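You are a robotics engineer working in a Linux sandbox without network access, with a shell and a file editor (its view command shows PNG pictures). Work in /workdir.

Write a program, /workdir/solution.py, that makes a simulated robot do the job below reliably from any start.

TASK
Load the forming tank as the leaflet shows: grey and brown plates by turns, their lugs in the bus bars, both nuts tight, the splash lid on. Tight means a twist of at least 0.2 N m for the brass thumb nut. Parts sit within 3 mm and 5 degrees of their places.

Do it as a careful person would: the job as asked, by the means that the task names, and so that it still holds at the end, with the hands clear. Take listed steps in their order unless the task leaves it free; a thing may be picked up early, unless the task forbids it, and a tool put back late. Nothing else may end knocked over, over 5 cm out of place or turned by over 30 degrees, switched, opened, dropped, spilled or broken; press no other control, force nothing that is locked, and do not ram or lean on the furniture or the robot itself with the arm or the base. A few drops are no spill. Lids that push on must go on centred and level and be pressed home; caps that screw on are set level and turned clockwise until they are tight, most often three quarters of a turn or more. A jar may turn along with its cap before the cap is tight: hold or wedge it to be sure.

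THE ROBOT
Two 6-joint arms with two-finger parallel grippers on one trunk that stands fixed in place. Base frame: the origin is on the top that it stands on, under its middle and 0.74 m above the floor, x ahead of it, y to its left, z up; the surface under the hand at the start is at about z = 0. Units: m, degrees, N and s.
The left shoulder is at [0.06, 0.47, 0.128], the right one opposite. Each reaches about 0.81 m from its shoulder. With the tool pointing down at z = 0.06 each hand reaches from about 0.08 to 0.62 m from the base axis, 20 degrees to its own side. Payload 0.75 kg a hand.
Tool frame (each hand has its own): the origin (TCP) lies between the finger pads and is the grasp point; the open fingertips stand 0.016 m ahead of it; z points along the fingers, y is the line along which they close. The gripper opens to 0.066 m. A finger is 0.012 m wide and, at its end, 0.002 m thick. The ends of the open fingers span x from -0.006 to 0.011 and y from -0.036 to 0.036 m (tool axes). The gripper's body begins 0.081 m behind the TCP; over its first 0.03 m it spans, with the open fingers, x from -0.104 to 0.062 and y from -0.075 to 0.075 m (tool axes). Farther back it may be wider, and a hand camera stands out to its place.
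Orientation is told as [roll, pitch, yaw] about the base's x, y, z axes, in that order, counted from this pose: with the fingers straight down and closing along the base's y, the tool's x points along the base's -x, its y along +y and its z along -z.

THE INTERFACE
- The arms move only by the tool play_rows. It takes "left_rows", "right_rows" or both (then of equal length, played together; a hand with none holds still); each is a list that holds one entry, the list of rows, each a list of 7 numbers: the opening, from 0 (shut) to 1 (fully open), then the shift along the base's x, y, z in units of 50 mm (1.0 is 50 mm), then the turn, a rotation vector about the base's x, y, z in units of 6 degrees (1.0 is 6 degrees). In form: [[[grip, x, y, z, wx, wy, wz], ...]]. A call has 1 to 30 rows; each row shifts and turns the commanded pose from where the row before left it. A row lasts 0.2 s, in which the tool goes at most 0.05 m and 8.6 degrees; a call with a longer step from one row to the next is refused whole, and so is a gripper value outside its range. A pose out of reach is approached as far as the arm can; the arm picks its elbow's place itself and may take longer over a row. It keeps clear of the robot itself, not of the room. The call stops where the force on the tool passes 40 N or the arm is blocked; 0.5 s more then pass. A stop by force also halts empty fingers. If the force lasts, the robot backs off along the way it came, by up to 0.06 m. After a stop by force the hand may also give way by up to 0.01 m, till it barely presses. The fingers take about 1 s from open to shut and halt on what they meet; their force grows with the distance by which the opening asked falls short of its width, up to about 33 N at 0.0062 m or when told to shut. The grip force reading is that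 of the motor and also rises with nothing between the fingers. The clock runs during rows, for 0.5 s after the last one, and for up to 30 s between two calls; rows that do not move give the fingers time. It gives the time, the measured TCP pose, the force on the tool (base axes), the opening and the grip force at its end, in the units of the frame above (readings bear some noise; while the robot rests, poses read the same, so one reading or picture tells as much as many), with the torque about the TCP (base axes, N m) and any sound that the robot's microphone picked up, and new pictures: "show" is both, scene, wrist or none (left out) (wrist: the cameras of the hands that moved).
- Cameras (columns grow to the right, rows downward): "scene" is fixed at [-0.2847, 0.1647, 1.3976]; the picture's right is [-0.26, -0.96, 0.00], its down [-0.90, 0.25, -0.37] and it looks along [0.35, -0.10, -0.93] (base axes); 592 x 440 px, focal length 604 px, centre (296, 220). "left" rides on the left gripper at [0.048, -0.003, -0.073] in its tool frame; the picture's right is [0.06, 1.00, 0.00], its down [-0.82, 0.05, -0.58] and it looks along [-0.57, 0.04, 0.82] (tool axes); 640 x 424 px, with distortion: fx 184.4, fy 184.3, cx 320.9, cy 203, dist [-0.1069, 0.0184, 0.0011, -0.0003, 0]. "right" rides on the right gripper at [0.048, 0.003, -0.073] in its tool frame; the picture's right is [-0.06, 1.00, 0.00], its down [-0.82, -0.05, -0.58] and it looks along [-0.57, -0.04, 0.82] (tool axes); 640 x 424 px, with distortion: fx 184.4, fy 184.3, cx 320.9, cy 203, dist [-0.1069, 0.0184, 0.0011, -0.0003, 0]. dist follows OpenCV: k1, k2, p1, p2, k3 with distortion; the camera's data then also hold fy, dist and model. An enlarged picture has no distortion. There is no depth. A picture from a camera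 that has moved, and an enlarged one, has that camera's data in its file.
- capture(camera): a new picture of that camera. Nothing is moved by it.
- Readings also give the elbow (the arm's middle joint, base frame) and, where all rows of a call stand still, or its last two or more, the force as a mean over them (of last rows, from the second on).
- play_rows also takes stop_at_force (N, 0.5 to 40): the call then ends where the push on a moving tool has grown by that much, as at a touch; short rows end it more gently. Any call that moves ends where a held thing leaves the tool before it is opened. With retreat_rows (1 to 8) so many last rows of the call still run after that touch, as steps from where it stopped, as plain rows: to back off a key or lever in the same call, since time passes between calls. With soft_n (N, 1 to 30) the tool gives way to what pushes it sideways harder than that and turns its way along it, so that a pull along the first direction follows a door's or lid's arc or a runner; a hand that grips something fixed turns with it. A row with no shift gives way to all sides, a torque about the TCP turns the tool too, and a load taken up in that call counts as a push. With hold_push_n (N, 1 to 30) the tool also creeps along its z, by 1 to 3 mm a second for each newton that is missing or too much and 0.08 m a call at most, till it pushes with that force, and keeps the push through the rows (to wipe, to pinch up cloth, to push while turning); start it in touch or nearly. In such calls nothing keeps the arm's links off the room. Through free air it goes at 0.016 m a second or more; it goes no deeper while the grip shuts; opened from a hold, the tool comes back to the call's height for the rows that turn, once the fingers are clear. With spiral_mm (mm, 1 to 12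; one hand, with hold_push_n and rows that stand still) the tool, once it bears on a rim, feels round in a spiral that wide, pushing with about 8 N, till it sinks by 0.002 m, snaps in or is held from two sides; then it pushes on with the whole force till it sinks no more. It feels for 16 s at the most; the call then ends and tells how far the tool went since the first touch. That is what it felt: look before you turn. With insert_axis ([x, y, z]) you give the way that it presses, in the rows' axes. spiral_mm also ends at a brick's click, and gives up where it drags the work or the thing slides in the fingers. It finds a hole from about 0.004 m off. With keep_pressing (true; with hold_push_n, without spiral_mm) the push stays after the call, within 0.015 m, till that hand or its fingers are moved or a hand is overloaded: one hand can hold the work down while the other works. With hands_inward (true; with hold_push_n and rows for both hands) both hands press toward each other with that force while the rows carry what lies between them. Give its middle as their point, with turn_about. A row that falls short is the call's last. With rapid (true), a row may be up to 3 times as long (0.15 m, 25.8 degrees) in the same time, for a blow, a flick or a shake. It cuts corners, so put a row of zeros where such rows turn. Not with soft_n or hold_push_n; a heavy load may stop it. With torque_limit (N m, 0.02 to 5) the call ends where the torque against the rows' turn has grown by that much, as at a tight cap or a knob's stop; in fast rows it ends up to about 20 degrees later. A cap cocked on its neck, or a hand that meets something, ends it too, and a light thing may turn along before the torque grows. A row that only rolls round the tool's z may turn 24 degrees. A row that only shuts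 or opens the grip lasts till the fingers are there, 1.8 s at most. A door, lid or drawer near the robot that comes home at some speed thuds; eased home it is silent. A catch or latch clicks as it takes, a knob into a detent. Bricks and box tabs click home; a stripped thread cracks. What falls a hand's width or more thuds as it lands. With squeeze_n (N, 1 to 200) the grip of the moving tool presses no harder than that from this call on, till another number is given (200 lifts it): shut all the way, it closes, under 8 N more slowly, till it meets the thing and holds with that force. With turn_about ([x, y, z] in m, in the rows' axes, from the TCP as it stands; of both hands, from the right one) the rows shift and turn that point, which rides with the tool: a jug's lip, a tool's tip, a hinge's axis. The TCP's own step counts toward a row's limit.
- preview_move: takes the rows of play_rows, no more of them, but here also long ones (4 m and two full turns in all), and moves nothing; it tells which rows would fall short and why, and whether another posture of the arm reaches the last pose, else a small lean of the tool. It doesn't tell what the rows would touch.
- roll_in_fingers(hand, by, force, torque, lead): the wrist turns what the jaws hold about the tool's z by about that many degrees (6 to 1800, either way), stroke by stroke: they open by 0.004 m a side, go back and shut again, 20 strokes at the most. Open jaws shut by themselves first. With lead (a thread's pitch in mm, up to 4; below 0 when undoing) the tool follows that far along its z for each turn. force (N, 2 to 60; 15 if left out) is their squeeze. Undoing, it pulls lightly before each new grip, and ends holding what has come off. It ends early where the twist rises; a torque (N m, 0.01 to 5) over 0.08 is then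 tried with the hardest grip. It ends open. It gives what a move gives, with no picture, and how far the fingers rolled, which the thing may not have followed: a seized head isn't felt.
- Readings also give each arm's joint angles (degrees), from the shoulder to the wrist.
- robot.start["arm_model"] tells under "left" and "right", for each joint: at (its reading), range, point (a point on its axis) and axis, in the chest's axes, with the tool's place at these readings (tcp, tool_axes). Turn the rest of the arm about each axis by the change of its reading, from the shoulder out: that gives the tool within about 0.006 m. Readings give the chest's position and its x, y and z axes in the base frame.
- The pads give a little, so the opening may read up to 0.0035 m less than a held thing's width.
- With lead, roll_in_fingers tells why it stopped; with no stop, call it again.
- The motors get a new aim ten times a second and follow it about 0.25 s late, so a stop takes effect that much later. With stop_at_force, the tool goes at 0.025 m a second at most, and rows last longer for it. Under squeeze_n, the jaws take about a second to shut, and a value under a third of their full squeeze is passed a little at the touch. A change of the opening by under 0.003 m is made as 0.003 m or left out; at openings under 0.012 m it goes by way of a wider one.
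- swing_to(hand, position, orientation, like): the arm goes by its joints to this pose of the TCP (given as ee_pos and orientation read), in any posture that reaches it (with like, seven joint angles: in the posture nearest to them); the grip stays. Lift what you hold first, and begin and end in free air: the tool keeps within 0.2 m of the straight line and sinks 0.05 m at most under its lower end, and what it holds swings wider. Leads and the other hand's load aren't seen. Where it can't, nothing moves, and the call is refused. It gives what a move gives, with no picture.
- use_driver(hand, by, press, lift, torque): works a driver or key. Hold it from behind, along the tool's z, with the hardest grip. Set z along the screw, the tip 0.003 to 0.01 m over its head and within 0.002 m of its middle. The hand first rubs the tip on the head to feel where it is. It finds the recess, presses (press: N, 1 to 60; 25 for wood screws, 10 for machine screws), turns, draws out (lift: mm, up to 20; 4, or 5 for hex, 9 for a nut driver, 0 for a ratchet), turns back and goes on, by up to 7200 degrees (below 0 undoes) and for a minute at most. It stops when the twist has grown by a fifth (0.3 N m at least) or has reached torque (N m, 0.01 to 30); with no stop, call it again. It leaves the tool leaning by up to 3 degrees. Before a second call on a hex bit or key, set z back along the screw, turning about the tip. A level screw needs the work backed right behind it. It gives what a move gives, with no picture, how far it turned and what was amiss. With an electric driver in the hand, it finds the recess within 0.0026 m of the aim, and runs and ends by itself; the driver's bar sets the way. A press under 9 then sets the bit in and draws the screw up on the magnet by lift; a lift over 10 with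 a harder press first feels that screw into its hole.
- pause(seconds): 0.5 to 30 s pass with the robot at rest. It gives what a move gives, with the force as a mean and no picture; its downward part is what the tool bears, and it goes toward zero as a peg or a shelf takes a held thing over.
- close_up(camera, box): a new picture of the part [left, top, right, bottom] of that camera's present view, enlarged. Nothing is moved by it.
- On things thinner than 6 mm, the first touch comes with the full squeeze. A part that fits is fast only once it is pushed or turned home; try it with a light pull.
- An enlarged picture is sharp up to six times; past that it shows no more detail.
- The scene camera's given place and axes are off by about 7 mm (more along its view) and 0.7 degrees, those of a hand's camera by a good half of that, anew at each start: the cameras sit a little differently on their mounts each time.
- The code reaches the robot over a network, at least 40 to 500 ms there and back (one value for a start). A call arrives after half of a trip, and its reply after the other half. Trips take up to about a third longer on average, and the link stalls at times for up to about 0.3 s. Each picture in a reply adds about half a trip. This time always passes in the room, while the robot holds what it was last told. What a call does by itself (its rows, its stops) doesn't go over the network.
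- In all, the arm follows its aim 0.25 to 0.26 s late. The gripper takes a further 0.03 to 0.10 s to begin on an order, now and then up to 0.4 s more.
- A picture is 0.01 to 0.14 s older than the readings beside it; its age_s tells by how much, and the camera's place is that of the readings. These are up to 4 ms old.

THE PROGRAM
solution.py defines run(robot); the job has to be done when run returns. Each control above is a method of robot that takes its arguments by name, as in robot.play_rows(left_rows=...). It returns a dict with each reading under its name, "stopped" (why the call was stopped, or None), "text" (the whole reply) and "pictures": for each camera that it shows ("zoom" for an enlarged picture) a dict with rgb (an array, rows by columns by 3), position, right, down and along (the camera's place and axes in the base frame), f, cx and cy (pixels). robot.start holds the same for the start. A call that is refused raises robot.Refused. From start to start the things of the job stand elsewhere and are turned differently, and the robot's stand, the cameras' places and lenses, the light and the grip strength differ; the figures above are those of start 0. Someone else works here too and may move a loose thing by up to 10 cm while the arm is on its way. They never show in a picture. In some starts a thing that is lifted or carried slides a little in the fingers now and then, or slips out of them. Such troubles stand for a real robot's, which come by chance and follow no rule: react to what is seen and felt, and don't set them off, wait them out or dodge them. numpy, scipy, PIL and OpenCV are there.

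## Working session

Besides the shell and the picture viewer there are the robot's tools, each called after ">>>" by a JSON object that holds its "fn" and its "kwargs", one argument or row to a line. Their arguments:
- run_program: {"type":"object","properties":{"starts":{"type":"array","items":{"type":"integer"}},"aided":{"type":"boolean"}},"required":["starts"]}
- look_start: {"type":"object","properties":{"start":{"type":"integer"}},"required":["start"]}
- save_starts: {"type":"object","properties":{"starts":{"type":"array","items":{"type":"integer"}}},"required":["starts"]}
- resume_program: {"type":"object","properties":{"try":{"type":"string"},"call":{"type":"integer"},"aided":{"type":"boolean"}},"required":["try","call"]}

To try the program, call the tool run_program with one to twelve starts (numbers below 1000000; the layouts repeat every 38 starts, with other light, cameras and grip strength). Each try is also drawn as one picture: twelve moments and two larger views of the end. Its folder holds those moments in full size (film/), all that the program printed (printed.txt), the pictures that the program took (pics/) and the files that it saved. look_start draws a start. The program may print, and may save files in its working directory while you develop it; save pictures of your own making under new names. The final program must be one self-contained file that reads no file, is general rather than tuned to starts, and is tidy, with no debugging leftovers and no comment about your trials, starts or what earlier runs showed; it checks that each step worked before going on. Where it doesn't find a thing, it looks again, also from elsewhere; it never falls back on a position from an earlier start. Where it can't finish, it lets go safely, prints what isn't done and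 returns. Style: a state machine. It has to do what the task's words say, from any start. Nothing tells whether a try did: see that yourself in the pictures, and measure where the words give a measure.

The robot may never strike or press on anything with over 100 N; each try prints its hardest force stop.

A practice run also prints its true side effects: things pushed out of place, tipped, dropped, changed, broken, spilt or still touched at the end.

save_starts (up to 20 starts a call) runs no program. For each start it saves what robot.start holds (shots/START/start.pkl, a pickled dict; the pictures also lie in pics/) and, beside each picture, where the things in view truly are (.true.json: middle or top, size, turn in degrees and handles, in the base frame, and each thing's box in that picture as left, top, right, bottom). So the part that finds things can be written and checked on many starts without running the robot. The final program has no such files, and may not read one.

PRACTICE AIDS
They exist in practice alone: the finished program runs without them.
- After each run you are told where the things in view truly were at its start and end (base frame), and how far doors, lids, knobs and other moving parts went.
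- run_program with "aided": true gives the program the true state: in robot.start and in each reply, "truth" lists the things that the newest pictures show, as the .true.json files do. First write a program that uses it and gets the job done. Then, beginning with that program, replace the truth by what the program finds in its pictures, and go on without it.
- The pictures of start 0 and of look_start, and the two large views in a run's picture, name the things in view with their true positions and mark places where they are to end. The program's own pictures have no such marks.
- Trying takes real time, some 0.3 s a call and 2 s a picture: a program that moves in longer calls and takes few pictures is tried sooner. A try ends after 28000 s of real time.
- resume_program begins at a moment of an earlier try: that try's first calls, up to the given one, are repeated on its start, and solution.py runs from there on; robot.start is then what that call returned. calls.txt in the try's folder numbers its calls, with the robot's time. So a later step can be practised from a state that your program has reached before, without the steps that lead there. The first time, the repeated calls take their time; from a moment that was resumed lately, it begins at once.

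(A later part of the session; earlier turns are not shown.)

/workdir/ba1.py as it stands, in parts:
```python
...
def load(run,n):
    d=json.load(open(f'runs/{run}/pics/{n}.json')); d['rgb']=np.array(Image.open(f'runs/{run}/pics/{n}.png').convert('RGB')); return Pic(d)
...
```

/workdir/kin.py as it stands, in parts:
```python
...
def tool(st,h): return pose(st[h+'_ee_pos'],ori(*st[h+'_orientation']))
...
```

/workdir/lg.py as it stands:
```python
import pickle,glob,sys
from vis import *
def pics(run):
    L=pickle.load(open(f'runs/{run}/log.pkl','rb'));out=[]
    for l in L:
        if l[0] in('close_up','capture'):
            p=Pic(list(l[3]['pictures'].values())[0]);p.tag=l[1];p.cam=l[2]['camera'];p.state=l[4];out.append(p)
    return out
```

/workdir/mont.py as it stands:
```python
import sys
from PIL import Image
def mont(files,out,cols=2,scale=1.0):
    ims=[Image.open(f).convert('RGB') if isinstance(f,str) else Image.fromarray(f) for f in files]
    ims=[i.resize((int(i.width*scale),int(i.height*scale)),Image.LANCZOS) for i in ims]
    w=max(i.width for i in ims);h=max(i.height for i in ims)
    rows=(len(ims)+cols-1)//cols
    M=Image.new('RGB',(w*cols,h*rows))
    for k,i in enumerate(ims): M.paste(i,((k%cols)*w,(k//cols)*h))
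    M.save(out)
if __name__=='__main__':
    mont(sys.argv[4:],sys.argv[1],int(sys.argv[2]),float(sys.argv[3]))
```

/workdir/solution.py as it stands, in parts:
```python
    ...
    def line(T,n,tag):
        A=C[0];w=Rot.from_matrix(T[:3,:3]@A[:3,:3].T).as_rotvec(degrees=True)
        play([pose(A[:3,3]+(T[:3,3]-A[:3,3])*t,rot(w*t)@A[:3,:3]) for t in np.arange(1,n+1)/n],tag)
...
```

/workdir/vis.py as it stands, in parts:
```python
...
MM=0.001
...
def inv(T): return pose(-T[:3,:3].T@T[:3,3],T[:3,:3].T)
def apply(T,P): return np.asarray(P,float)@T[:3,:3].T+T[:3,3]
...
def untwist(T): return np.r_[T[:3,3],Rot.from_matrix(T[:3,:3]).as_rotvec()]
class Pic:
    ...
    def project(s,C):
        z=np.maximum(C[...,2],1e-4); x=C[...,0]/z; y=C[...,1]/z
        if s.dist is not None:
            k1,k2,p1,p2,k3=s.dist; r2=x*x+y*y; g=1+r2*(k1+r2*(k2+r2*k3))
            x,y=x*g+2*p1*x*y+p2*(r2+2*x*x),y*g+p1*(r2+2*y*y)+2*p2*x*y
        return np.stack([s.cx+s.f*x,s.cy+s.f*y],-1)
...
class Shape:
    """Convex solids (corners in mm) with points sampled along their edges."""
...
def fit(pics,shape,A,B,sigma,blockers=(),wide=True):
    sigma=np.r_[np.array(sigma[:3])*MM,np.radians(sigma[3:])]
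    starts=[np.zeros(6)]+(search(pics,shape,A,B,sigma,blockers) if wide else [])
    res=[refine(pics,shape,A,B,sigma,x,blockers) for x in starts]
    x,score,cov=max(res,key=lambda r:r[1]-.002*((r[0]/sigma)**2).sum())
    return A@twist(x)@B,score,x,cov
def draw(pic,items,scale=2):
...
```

```bash
cd /workdir && python3 -c "
from lg import *; from mont import mont
P=pics('007_start2')
for i,p in enumerate(P): print(i,p.tag,p.cam,p.rgb.shape,round(p.f),p.state[p.cam+'_ee_pos'],p.state[p.cam+'_orientation'],p.state[p.cam+'_grip_width'])
mont([P[i].rgb for i in (3,5,12,13,14,25,26,27,29,30,31,20)],'v/a.png',3,1)
"
```

```text
0 rackL left (422, 640, 3) 294 [0.2541, 0.2388, 0.149] [-0.1, -0.2, -0.1] 0.0661
1 rackL left (422, 640, 3) 294 [0.2544, 0.2394, 0.1561] [-0.6, 0.6, -90.1] 0.0661
2 rackL left (422, 640, 3) 294 [0.257, 0.2377, 0.1634] [0.2, -0.3, -178.4] 0.0661
3 tank left (422, 640, 3) 294 [0.2549, 0.0187, 0.1797] [-0.3, 0.5, -178.0] 0.0661
4 tank left (422, 640, 3) 294 [0.2541, -0.0026, 0.1691] [0.2, 0.1, -90.0] 0.0661
5 tank left (422, 640, 3) 228 [0.2548, -0.0257, 0.1649] [0.2, -0.3, -0.2] 0.0661
6 tank left (422, 640, 3) 624 [0.2548, -0.0257, 0.1649] [0.2, -0.3, -0.2] 0.0661
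7 tank left (422, 640, 3) 705 [0.2548, -0.0257, 0.1649] [0.2, -0.3, -0.2] 0.0661
8 tank left (422, 640, 3) 228 [0.2344, 0.06, 0.1636] [-0.1, 0.3, 0.1] 0.0661
9 tank left (422, 640, 3) 605 [0.2344, 0.06, 0.1636] [-0.1, 0.3, 0.1] 0.0661
10 tank left (422, 640, 3) 693 [0.2344, 0.06, 0.1636] [-0.1, 0.3, 0.1] 0.0661
11 tank left (422, 640, 3) 228 [0.1885, 0.0194, 0.1697] [0.1, -25.2, 0.1] 0.0661
12 blue left (422, 640, 3) 228 [0.0814, 0.2249, 0.1703] [0.0, 0.2, -58.2] 0.0661
13 blue left (422, 640, 3) 160 [0.0804, 0.2263, 0.0584] [0.1, -0.2, -57.7] 0.0661
14 blue left (422, 640, 3) 651 [0.0804, 0.2263, 0.0584] [0.1, -0.2, -57.7] 0.0661
15 rackR right (422, 640, 3) 294 [0.2549, -0.2709, 0.1493] [0.0, -0.2, 0.1] 0.0661
16 rackR right (422, 640, 3) 294 [0.2544, -0.2703, 0.1569] [0.7, 0.5, 89.8] 0.0661
17 rackR right (422, 640, 3) 294 [0.2573, -0.2676, 0.1604] [-0.3, 0.1, 178.6] 0.0661
18 tank right (422, 640, 3) 294 [0.2545, -0.0594, 0.1812] [0.4, 0.1, 177.9] 0.0661
19 tank right (422, 640, 3) 294 [0.255, -0.05, 0.1706] [-0.1, 0.4, 89.6] 0.0661
20 tank right (422, 640, 3) 228 [0.2546, -0.0206, 0.162] [-0.4, -0.1, 0.1] 0.0661
21 tank right (422, 640, 3) 624 [0.2546, -0.0206, 0.162] [-0.4, -0.1, 0.1] 0.0661
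22 tank right (422, 640, 3) 705 [0.2546, -0.0206, 0.162] [-0.4, -0.1, 0.1] 0.0661
23 tank right (422, 640, 3) 228 [0.2276, -0.1151, 0.1596] [0.0, 0.3, -0.1] 0.0661
24 tank right (422, 640, 3) 926 [0.2276, -0.1151, 0.1596] [0.0, 0.3, -0.1] 0.0661
25 lid right (422, 640, 3) 228 [0.1406, -0.0005, 0.1698] [-0.2, -0.1, 0.2] 0.0661
26 nut right (422, 640, 3) 926 [0.3559, -0.4, 0.0506] [0.0, -0.4, 0.0] 0.0661
27 fing right (424, 640, 3) 184 [0.2503, -0.0984, 0.2419] [0.0, -45.3, 90.0] 0.0661
28 fing right (422, 640, 3) 436 [0.2503, -0.0984, 0.2419] [0.0, -45.3, 90.0] 0.0661
29 fing right (422, 640, 3) 436 [0.2503, -0.0981, 0.2423] [-0.1, -45.4, 90.0] 0.0661
30 fingL left (422, 640, 3) 944 [0.2505, 0.0488, 0.1994] [-0.1, 0.0, -90.0] 0.0133
31 fing right (422, 640, 3) 436 [0.2504, -0.0978, 0.2429] [-0.1, -45.5, 90.0] 0.0661
```

View /workdir/v/a.png

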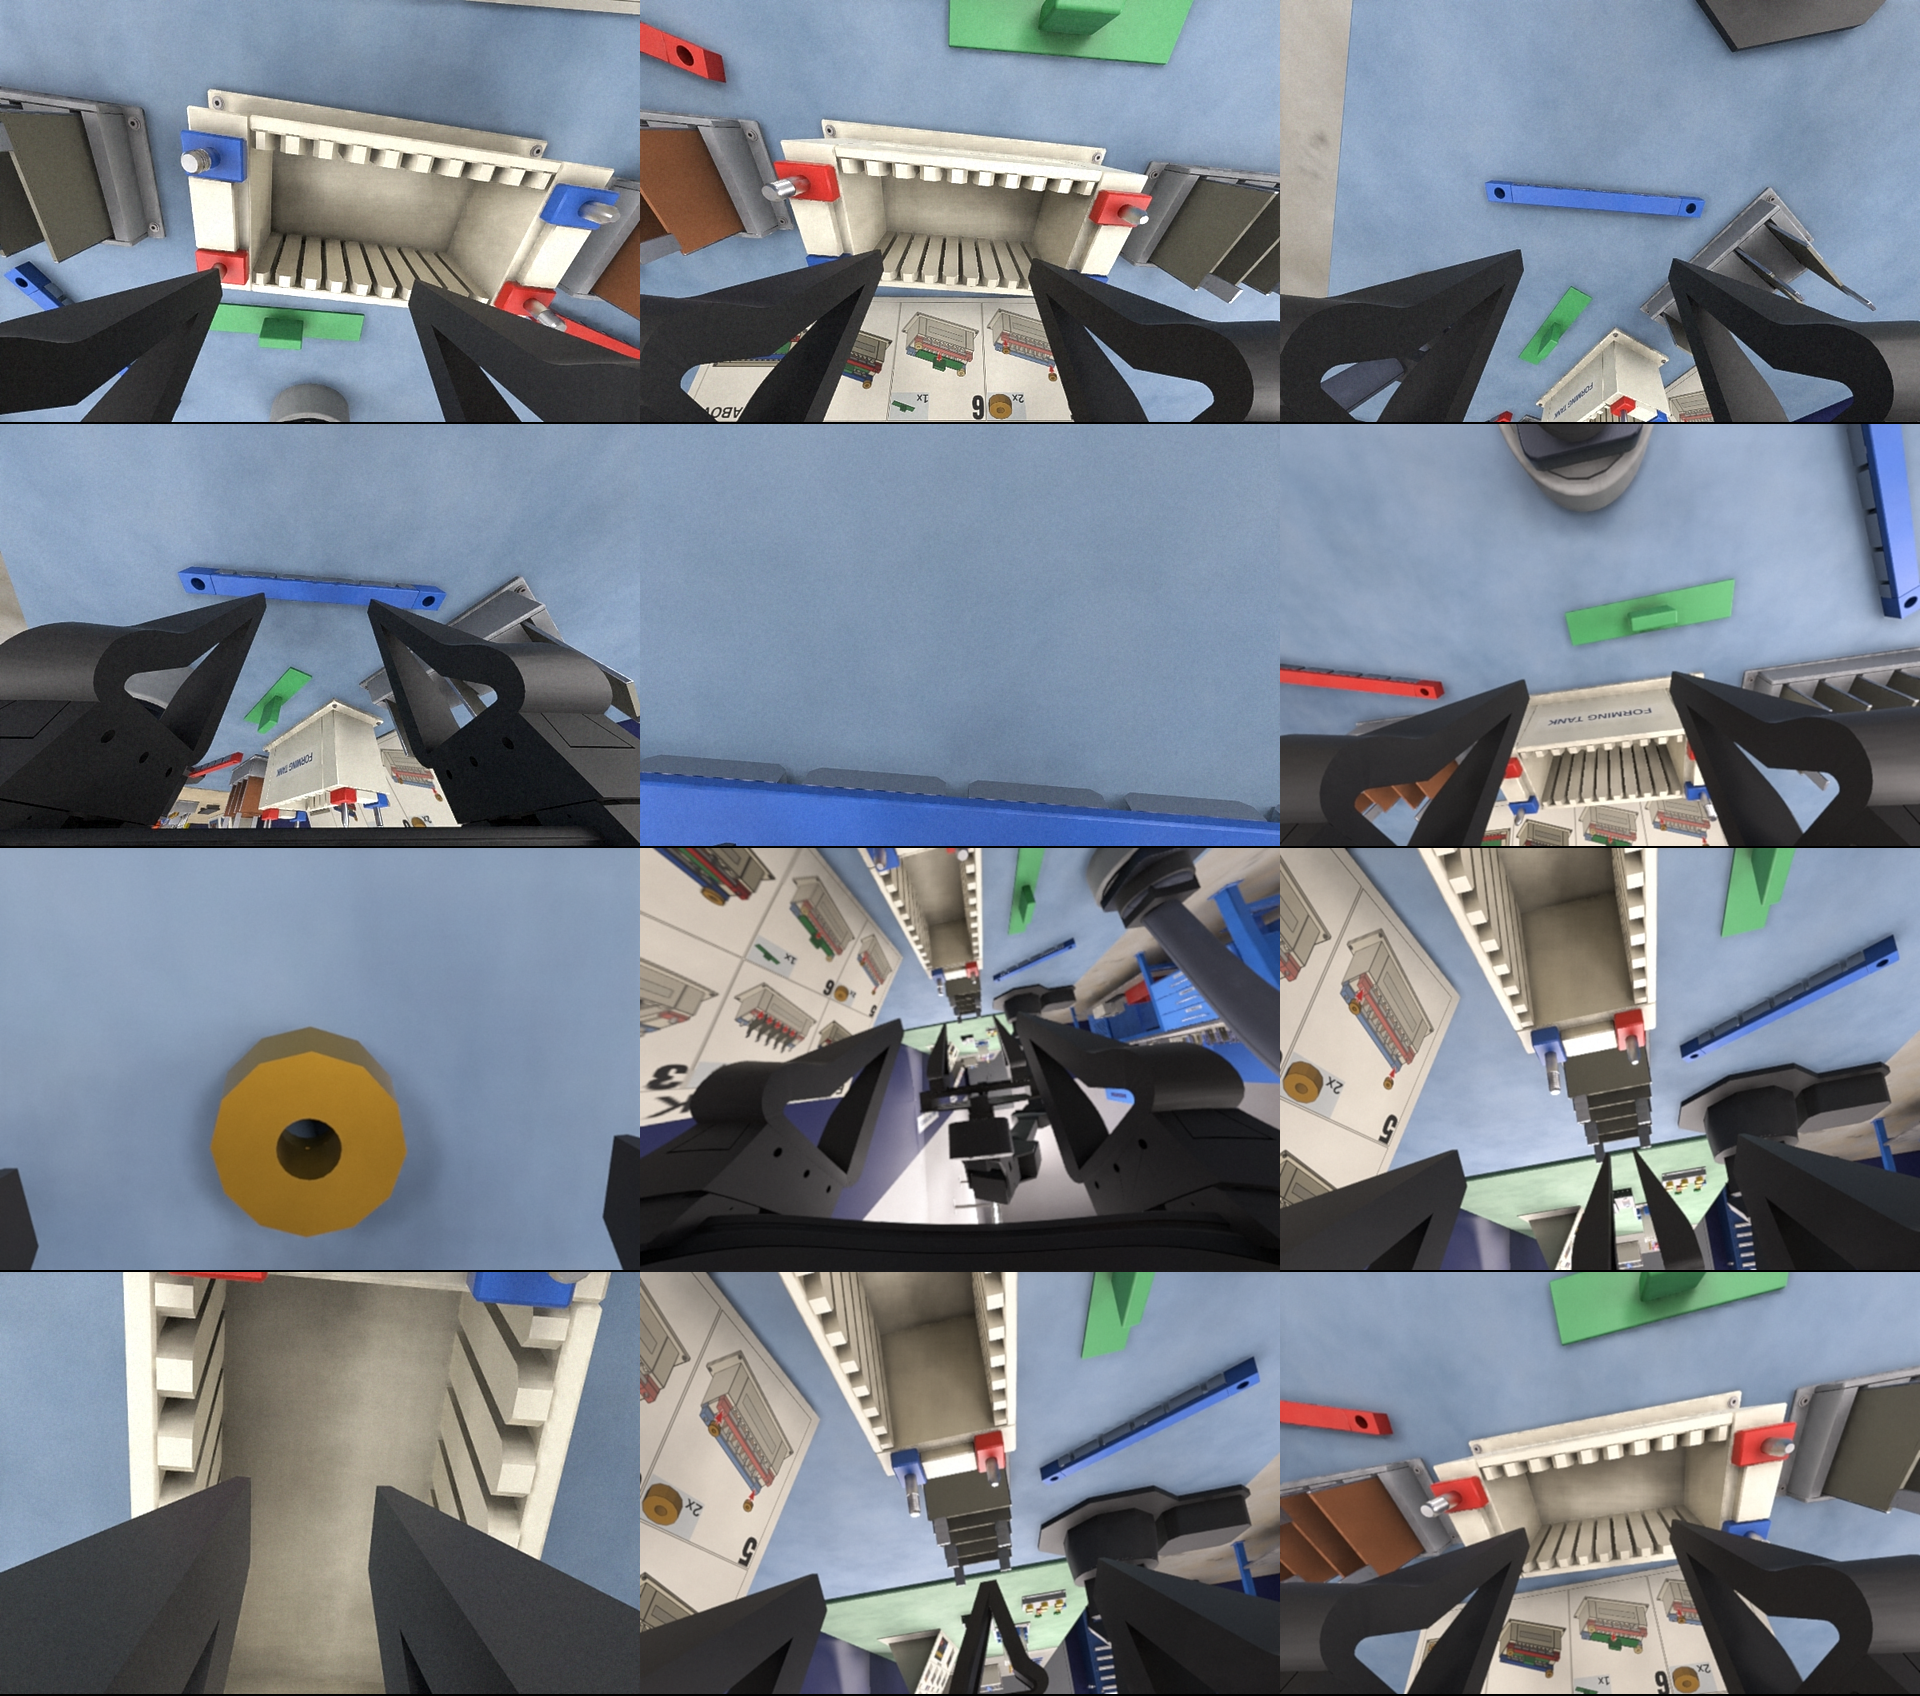

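```bash
cd /workdir && ls -la --time-style=full-iso runs/006_start*/log.pkl runs/006_start*/printed.txt; ls -la --time-style=full-iso runs/006_start8/ runs/006_start8/pics | head -40; cat k3.py; python3 mont.py v/a.png 4 0.7 $(for s in 1 2 10 13 21 26 33 37; do echo shots/$s/pics/000_left.png shots/$s/pics/000_right.png; done)
```

```text
-rw-r--r-- 1 agent agent 8699551 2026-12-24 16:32:40.414211958 +0000 runs/006_start21/log.pkl
-rw-r--r-- 1 agent agent       0 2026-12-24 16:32:23.278211331 +0000 runs/006_start21/printed.txt
-rw-r--r-- 1 agent agent 8699548 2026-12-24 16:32:37.882211865 +0000 runs/006_start26/log.pkl
-rw-r--r-- 1 agent agent       0 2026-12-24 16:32:21.853063248 +0000 runs/006_start26/printed.txt
-rw-r--r-- 1 agent agent 8699401 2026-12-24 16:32:39.134211911 +0000 runs/006_start32/log.pkl
-rw-r--r-- 1 agent agent       0 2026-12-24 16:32:22.571959815 +0000 runs/006_start32/printed.txt
-rw-r--r-- 1 agent agent 8697776 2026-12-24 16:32:59.806212667 +0000 runs/006_start6/log.pkl
-rw-r--r-- 1 agent agent       0 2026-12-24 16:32:48.690469588 +0000 runs/006_start6/printed.txt
-rw-r--r-- 1 agent agent 8699479 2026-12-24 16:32:39.090373240 +0000 runs/006_start8/log.pkl
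-rw-r--r-- 1 agent agent       0 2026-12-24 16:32:22.648459070 +0000 runs/006_start8/printed.txt
runs/006_start8/:
total 11860
drwxr-xr-x  4 agent agent    4096 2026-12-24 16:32:47.054212200 +0000 .
drwxr-xr-x 12 agent agent    4096 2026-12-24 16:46:24.606242081 +0000 ..
-rw-r--r--  1 agent agent     172 1970-01-01 00:00:00.000000000 +0000 calls.txt
drwxr-xr-x  2 agent agent    4096 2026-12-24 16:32:47.046212200 +0000 film
-rw-r--r--  1 agent agent 1002660 1970-01-01 00:00:00.000000000 +0000 film.png
-rw-r--r--  1 agent agent 8699479 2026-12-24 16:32:39.090373240 +0000 log.pkl
drwxr-xr-x  2 agent agent    4096 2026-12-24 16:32:39.074182011 +0000 pics
-rw-r--r--  1 agent agent       0 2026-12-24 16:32:22.648459070 +0000 printed.txt
-rw-r--r--  1 agent agent    3181 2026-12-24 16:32:22.165312999 +0000 solution.py
-rw-r--r--  1 agent agent 2416475 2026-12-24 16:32:22.981421930 +0000 start.pkl

runs/006_start8/pics:
total 4524
drwxr-xr-x 2 agent agent   4096 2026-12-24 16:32:39.074182011 +0000 .
drwxr-xr-x 4 agent agent   4096 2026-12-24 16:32:47.054212200 +0000 ..
-rw-r--r-- 1 agent agent    276 1970-01-01 00:00:00.000000000 +0000 000_left.json
-rw-r--r-- 1 agent agent 445334 1970-01-01 00:00:00.000000000 +0000 000_left.png
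-rw-r--r-- 1 agent agent    277 1970-01-01 00:00:00.000000000 +0000 000_right.json
-rw-r--r-- 1 agent agent 306935 1970-01-01 00:00:00.000000000 +0000 000_right.png
-rw-r--r-- 1 agent agent    199 1970-01-01 00:00:00.000000000 +0000 000_scene.json
-rw-r--r-- 1 agent agent 467087 1970-01-01 00:00:00.000000000 +0000 000_scene.png
-rw-r--r-- 1 agent agent    199 1970-01-01 00:00:00.000000000 +0000 004_scene.json
-rw-r--r-- 1 agent agent 462693 1970-01-01 00:00:00.000000000 +0000 004_scene.png
-rw-r--r-- 1 agent agent    200 1970-01-01 00:00:00.000000000 +0000 005_zoom.json
-rw-r--r-- 1 agent agent 456015 1970-01-01 00:00:00.000000000 +0000 005_zoom.png
-rw-r--r-- 1 agent agent    200 1970-01-01 00:00:00.000000000 +0000 006_zoom.json
-rw-r--r-- 1 agent agent 421973 1970-01-01 00:00:00.000000000 +0000 006_zoom.png
-rw-r--r-- 1 agent agent    199 1970-01-01 00:00:00.000000000 +0000 007_zoom.json
-rw-r--r-- 1 agent agent 428305 1970-01-01 00:00:00.000000000 +0000 007_zoom.png
-rw-r--r-- 1 agent agent    201 1970-01-01 00:00:00.000000000 +0000 008_zoom.json
-rw-r--r-- 1 agent agent 390205 1970-01-01 00:00:00.000000000 +0000 008_zoom.png
-rw-r--r-- 1 agent agent    200 1970-01-01 00:00:00.000000000 +0000 009_zoom.json
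-rw-r--r-- 1 agent agent 395608 1970-01-01 00:00:00.000000000 +0000 009_zoom.png
-rw-r--r-- 1 agent agent    199 1970-01-01 00:00:00.000000000 +0000 010_zoom.json
-rw-r--r-- 1 agent agent 405082 1970-01-01 00:00:00.000000000 +0000 010_zoom.png
-rw-r--r-- 1 agent agent    202 1970-01-01 00:00:00.000000000 +0000 011_zoom.json
-rw-r--r-- 1 agent agent 379037 1970-01-01 00:00:00.000000000 +0000 011_zoom.png
from kin import *; import pickle
from c3 import *
from scipy.optimize import least_squares
_,V=pickle.load(open('st.pkl','rb'));ST=Shape(tank(TP));RP.update(lean=1.5)
D={'left':[],'right':[]}
for k,(ps,T,bl) in enumerate(V):
    p=ps[0]
    if p.cam=='scene':continue
    if k<10: T=fit([p],ST,T,np.eye(4),[3,3,3,1,1,1],bl)[0]@inv(pose([.26,-.02,.0022]))
    else:
        n,y=(5,.26) if k<17 else (4,-.25)
        T=fit([p],Shape(rk(RP,n)),T@pose([-.003,y-.002,0]),np.eye(4),[4,4,4,1,1,1],bl)[0]@inv(pose([.255,-.02+y,0]))
    Tr=tool(p.state,p.cam); D[p.cam].append((ik(p.cam,Tr),inv(Tr)@p.T,inv(T)))
pickle.dump(D,open('arm.pkl','wb'))
for h in D:
  for name,m in (('offs+mount',[1]*12+[0]*9),('+sag',[1]*15+[0]*6),('+base',[1]*21)):
    m=np.array(m)
    def res(x,full=False):
        x=x*m;r=[]
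        for q,M,Tc in D[h]:
            g=np.zeros(6);a=np.radians([q[1],q[1]+q[2],q[1]+q[2]+q[4]]); g[1]=x[12]*np.sin(a[0]+.2)+x[13]*np.sin(a[1]);g[2]=x[14]*np.sin(a[1])
            T=twist(x[15:]*np.r_[[1e-3]*3,[.01745]*3])@fk(h,q+x[:6]+g)@M@twist(x[6:12]*np.r_[[1e-3]*3,[.01745]*3])
            r.append(np.r_[(T[:3,3]-Tc[:3,3])*1e3,Rot.from_matrix(T[:3,:3]@Tc[:3,:3].T).as_rotvec(degrees=True)*3])
        return np.array(r) if full else np.r_[np.ravel(r),x/np.r_[[3]*6,[4]*3,[.5]*3,[1]*3,[3]*3,[.5]*3]*.5]
    o=least_squares(res,np.zeros(21),loss='soft_l1');r=res(o.x,True)/[1,1,1,3,3,3];print(h,name,o.x*m,'\n  rms',r.std(0))
  print(r)
```

View /workdir/v/a.png

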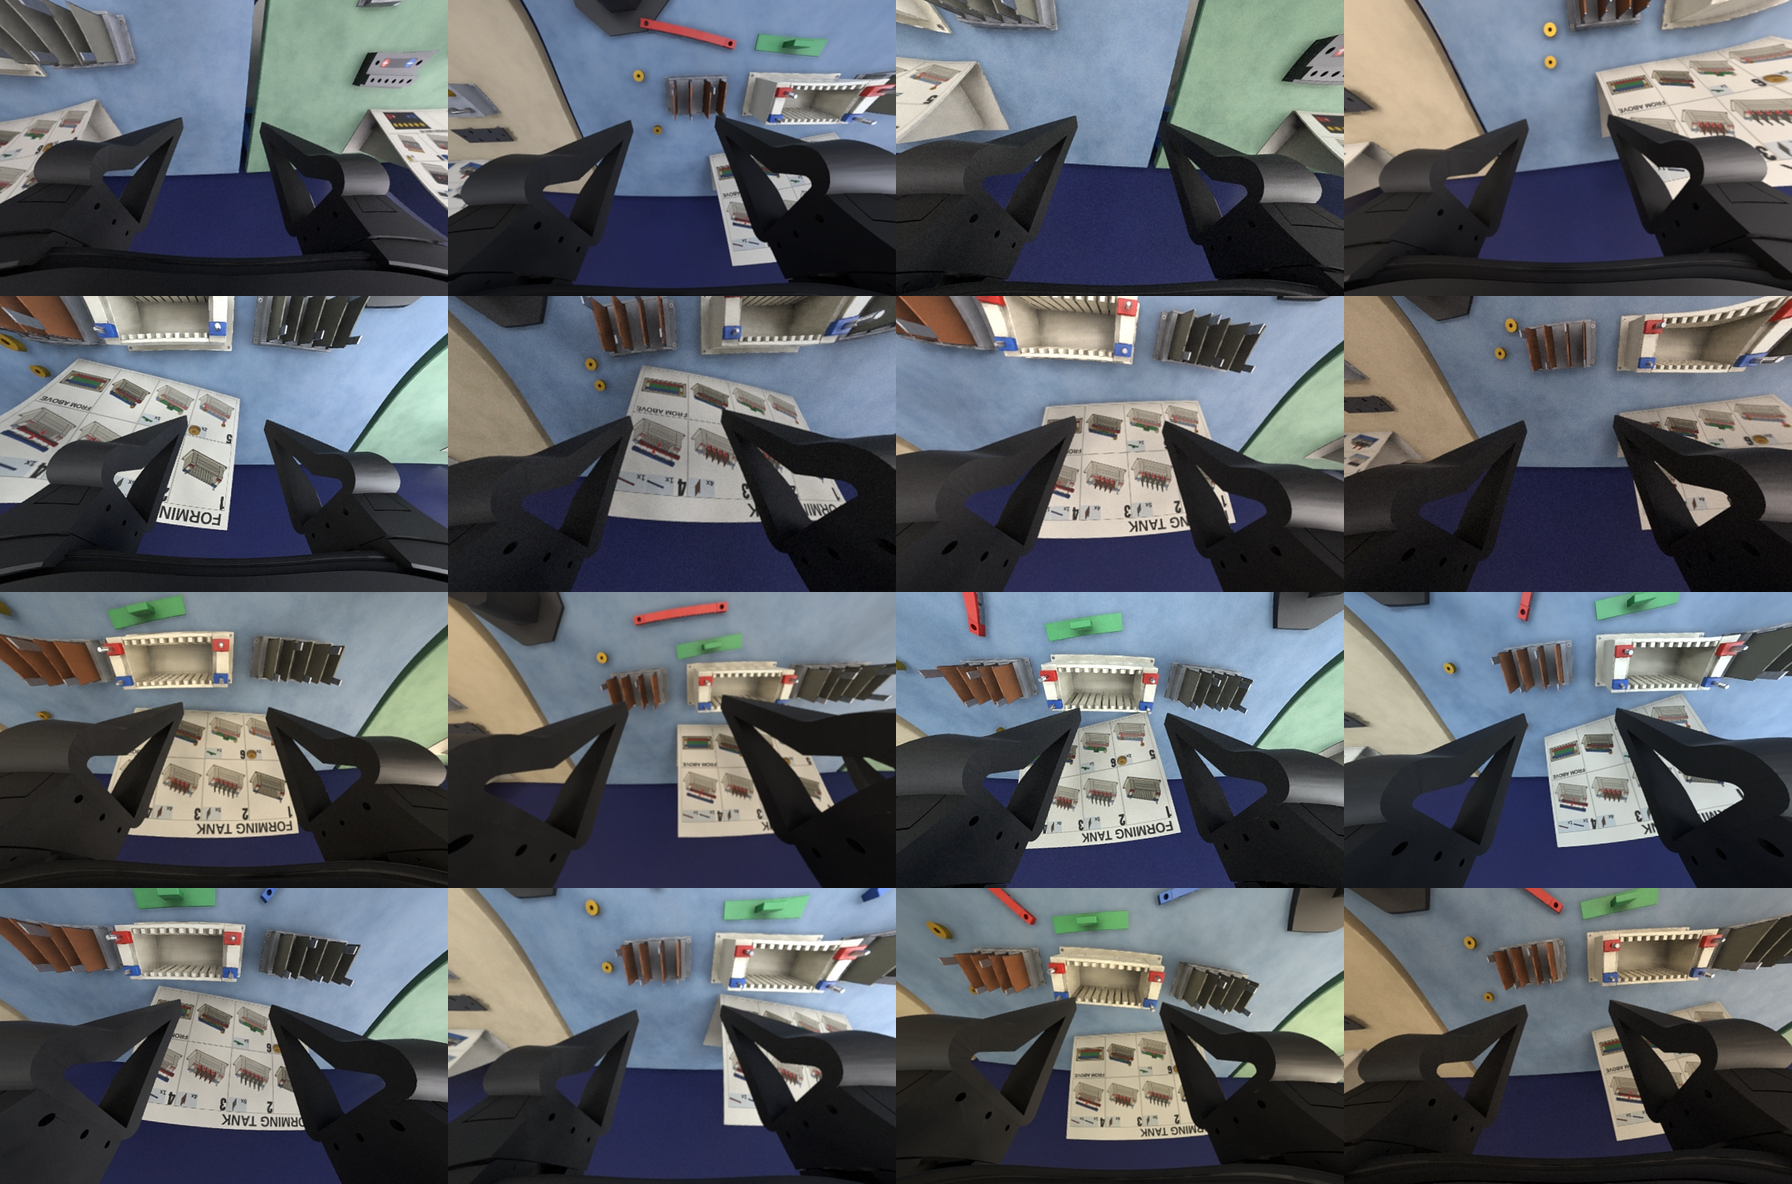

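```bash
cd /workdir && cat > f1.py <<'E'
from kin import *; import pickle; from mont import mont
np.set_printoptions(precision=2,suppress=True,linewidth=200)
acc={1:0,-1:0};n=0;M={'left':[],'right':[]}
X,Z=np.meshgrid(np.arange(-50,50,.15),np.arange(-70,30,.15))
for s in range(38):
    st=pickle.load(open(f'shots/{s}/start.pkl','rb'))
    for h in('left','right'):
        p=Pic(st['pictures'][h]);m=inv(tool(st,h))@p.T;M[h].append(np.r_[untwist(m)*np.r_[[1e3]*3,[57.3]*3],p.f,st[h+'_grip_width']*1e3])
        for sg in(1,-1):
            P=np.stack([X,X*0+sg*33,Z],-1)*MM;uv=p.project(apply(inv(m),P)).astype(np.float32)
            acc[sg]=acc[sg]+np.log(cv2.remap(p.rgb,uv[...,0],uv[...,1],cv2.INTER_LINEAR)+10.)
        n+=1
for h in M: print(h,np.mean(M[h],0),np.std(M[h],0),np.min(M[h],0)[6],np.max(M[h],0)[6])
ims=[]
for sg in acc:
    a=acc[sg]/n;a=np.clip((a-3)/2.3*255,0,255).astype(np.uint8)
    for v in range(-50,50,10): cv2.line(a,(int((v+50)/.15),0),(int((v+50)/.15),700),(255,0,0) if v else (0,255,0));cv2.line(a,(0,int((v+70)/.15)),(700,int((v+70)/.15)),(255,0,0) if v else (0,255,0))
    ims.append(a)
mont(ims,'v/a.png',2,1)
E
python3 f1.py
```

```text
left [ 47.71  -2.87 -73.13 -28.08 -26.44  83.62 184.4   65.99] [0.55 0.46 0.31 0.07 0.07 0.05 0.   0.07] 184.4 184.4
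right [ 47.78   2.85 -73.48 -26.88 -28.52  90.2  184.4   65.99] [0.37 0.32 0.22 0.06 0.07 0.05 0.   0.07] 184.4 184.4
```

View /workdir/v/a.png

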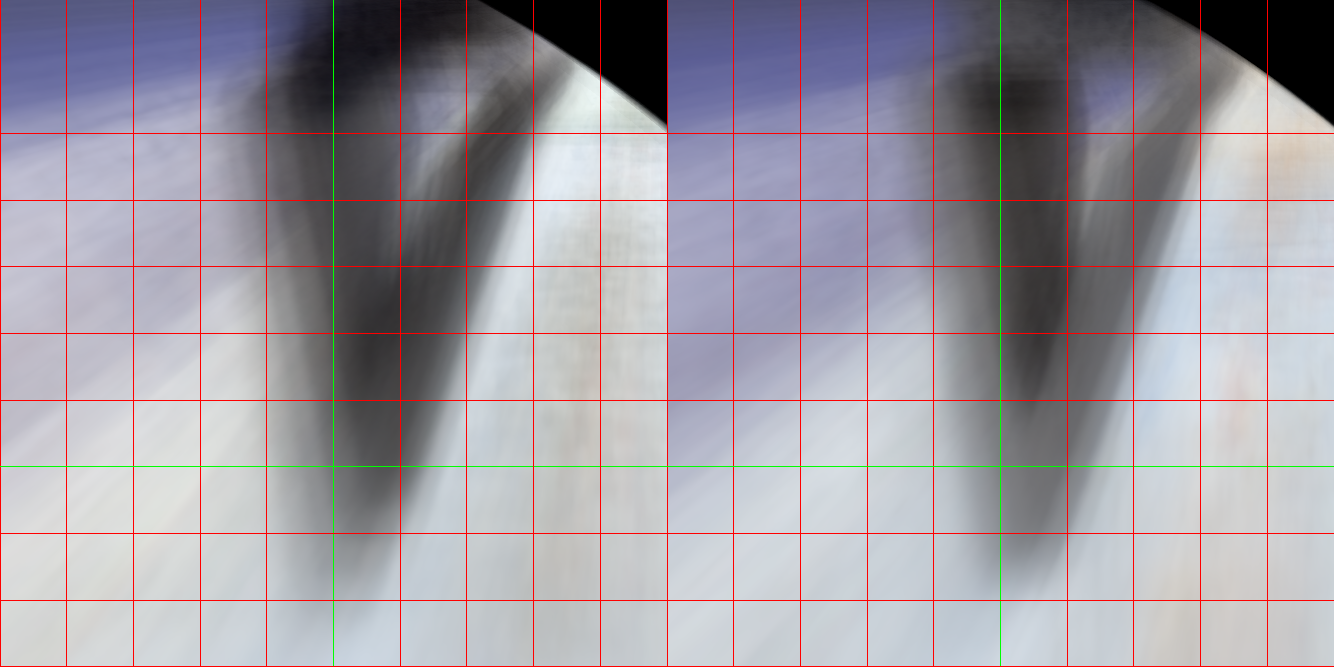

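```bash
cd /workdir && cat > f2.py <<'E'
from kin import *; import pickle; from mont import mont; from calib import calib
np.set_printoptions(precision=2,suppress=True,linewidth=200)
FP=dict(x0=-6,x1=6,t0=2.2,zt=16,xa=-9.5,xb=9.5,xc=14,tc=12,xf=-13)
def fing(p,w=66):
    g=type('o',(),p);S=[]
    for s in(-1,1):
        k=(g.zt+50)/(g.zt+15)
        V=[(g.x0,0,g.zt),(g.x1,0,g.zt),(g.x0,g.t0,g.zt),(g.x1,g.t0,g.zt),(g.xa,0,-15),(g.xb,0,-15),(g.xa,g.tc,-15),(g.xc,g.tc,-15)]
        S.append(np.array(V,float)*[1,s,1]+[0,s*w/2,0])
    return S
if __name__=='__main__':
  P=[]
  for s in range(38):
    st=pickle.load(open(f'shots/{s}/start.pkl','rb'))
    for h in('left','right'):
        p=Pic(st['pictures'][h]);p.m=inv(tool(st,h))@p.T;P.append(p)
  S=Shape(fing(FP),1.5);ims=[]
  for p in P[:8]:
    T,sc,x,_=fit([p],S,np.eye(4),inv(p.m),[3,3,3,.3,.3,.3]);print(sc,x[:3]*1e3,np.degrees(x[3:]))
    ims.append(draw(p,[(S,T,[])],3)[400:1200,400:1500])
  mont(ims[:6],'v/a.png',2,.9)
E
python3 f2.py
```

```text
0.34750780330498676 [-2.83 -2.58 -2.37] [ 0.16 -0.08  0.21]
0.3130200320875848 [-0.46  1.5  -0.2 ] [ 0.    0.04 -0.35]
0.3893847262770456 [-2.75  0.45  6.63] [ 0.1  -0.04  0.11]
0.33411863193457386 [ 0.36 -0.48 -1.81] [ 0.12 -0.01  0.08]
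0.4018182367758559 [-1.04  0.3  -3.24] [ 0.11 -0.03 -0.02]
0.39138226967023393 [-0.8  -1.69  1.43] [ 0.13 -0.03  0.1 ]
0.35031796216894545 [ 0.11 -6.8  -2.56] [ 0.13 -0.02  0.13]
0.34459895859416967 [-1.73 -1.21 -2.48] [ 0.2  -0.06  0.13]
```

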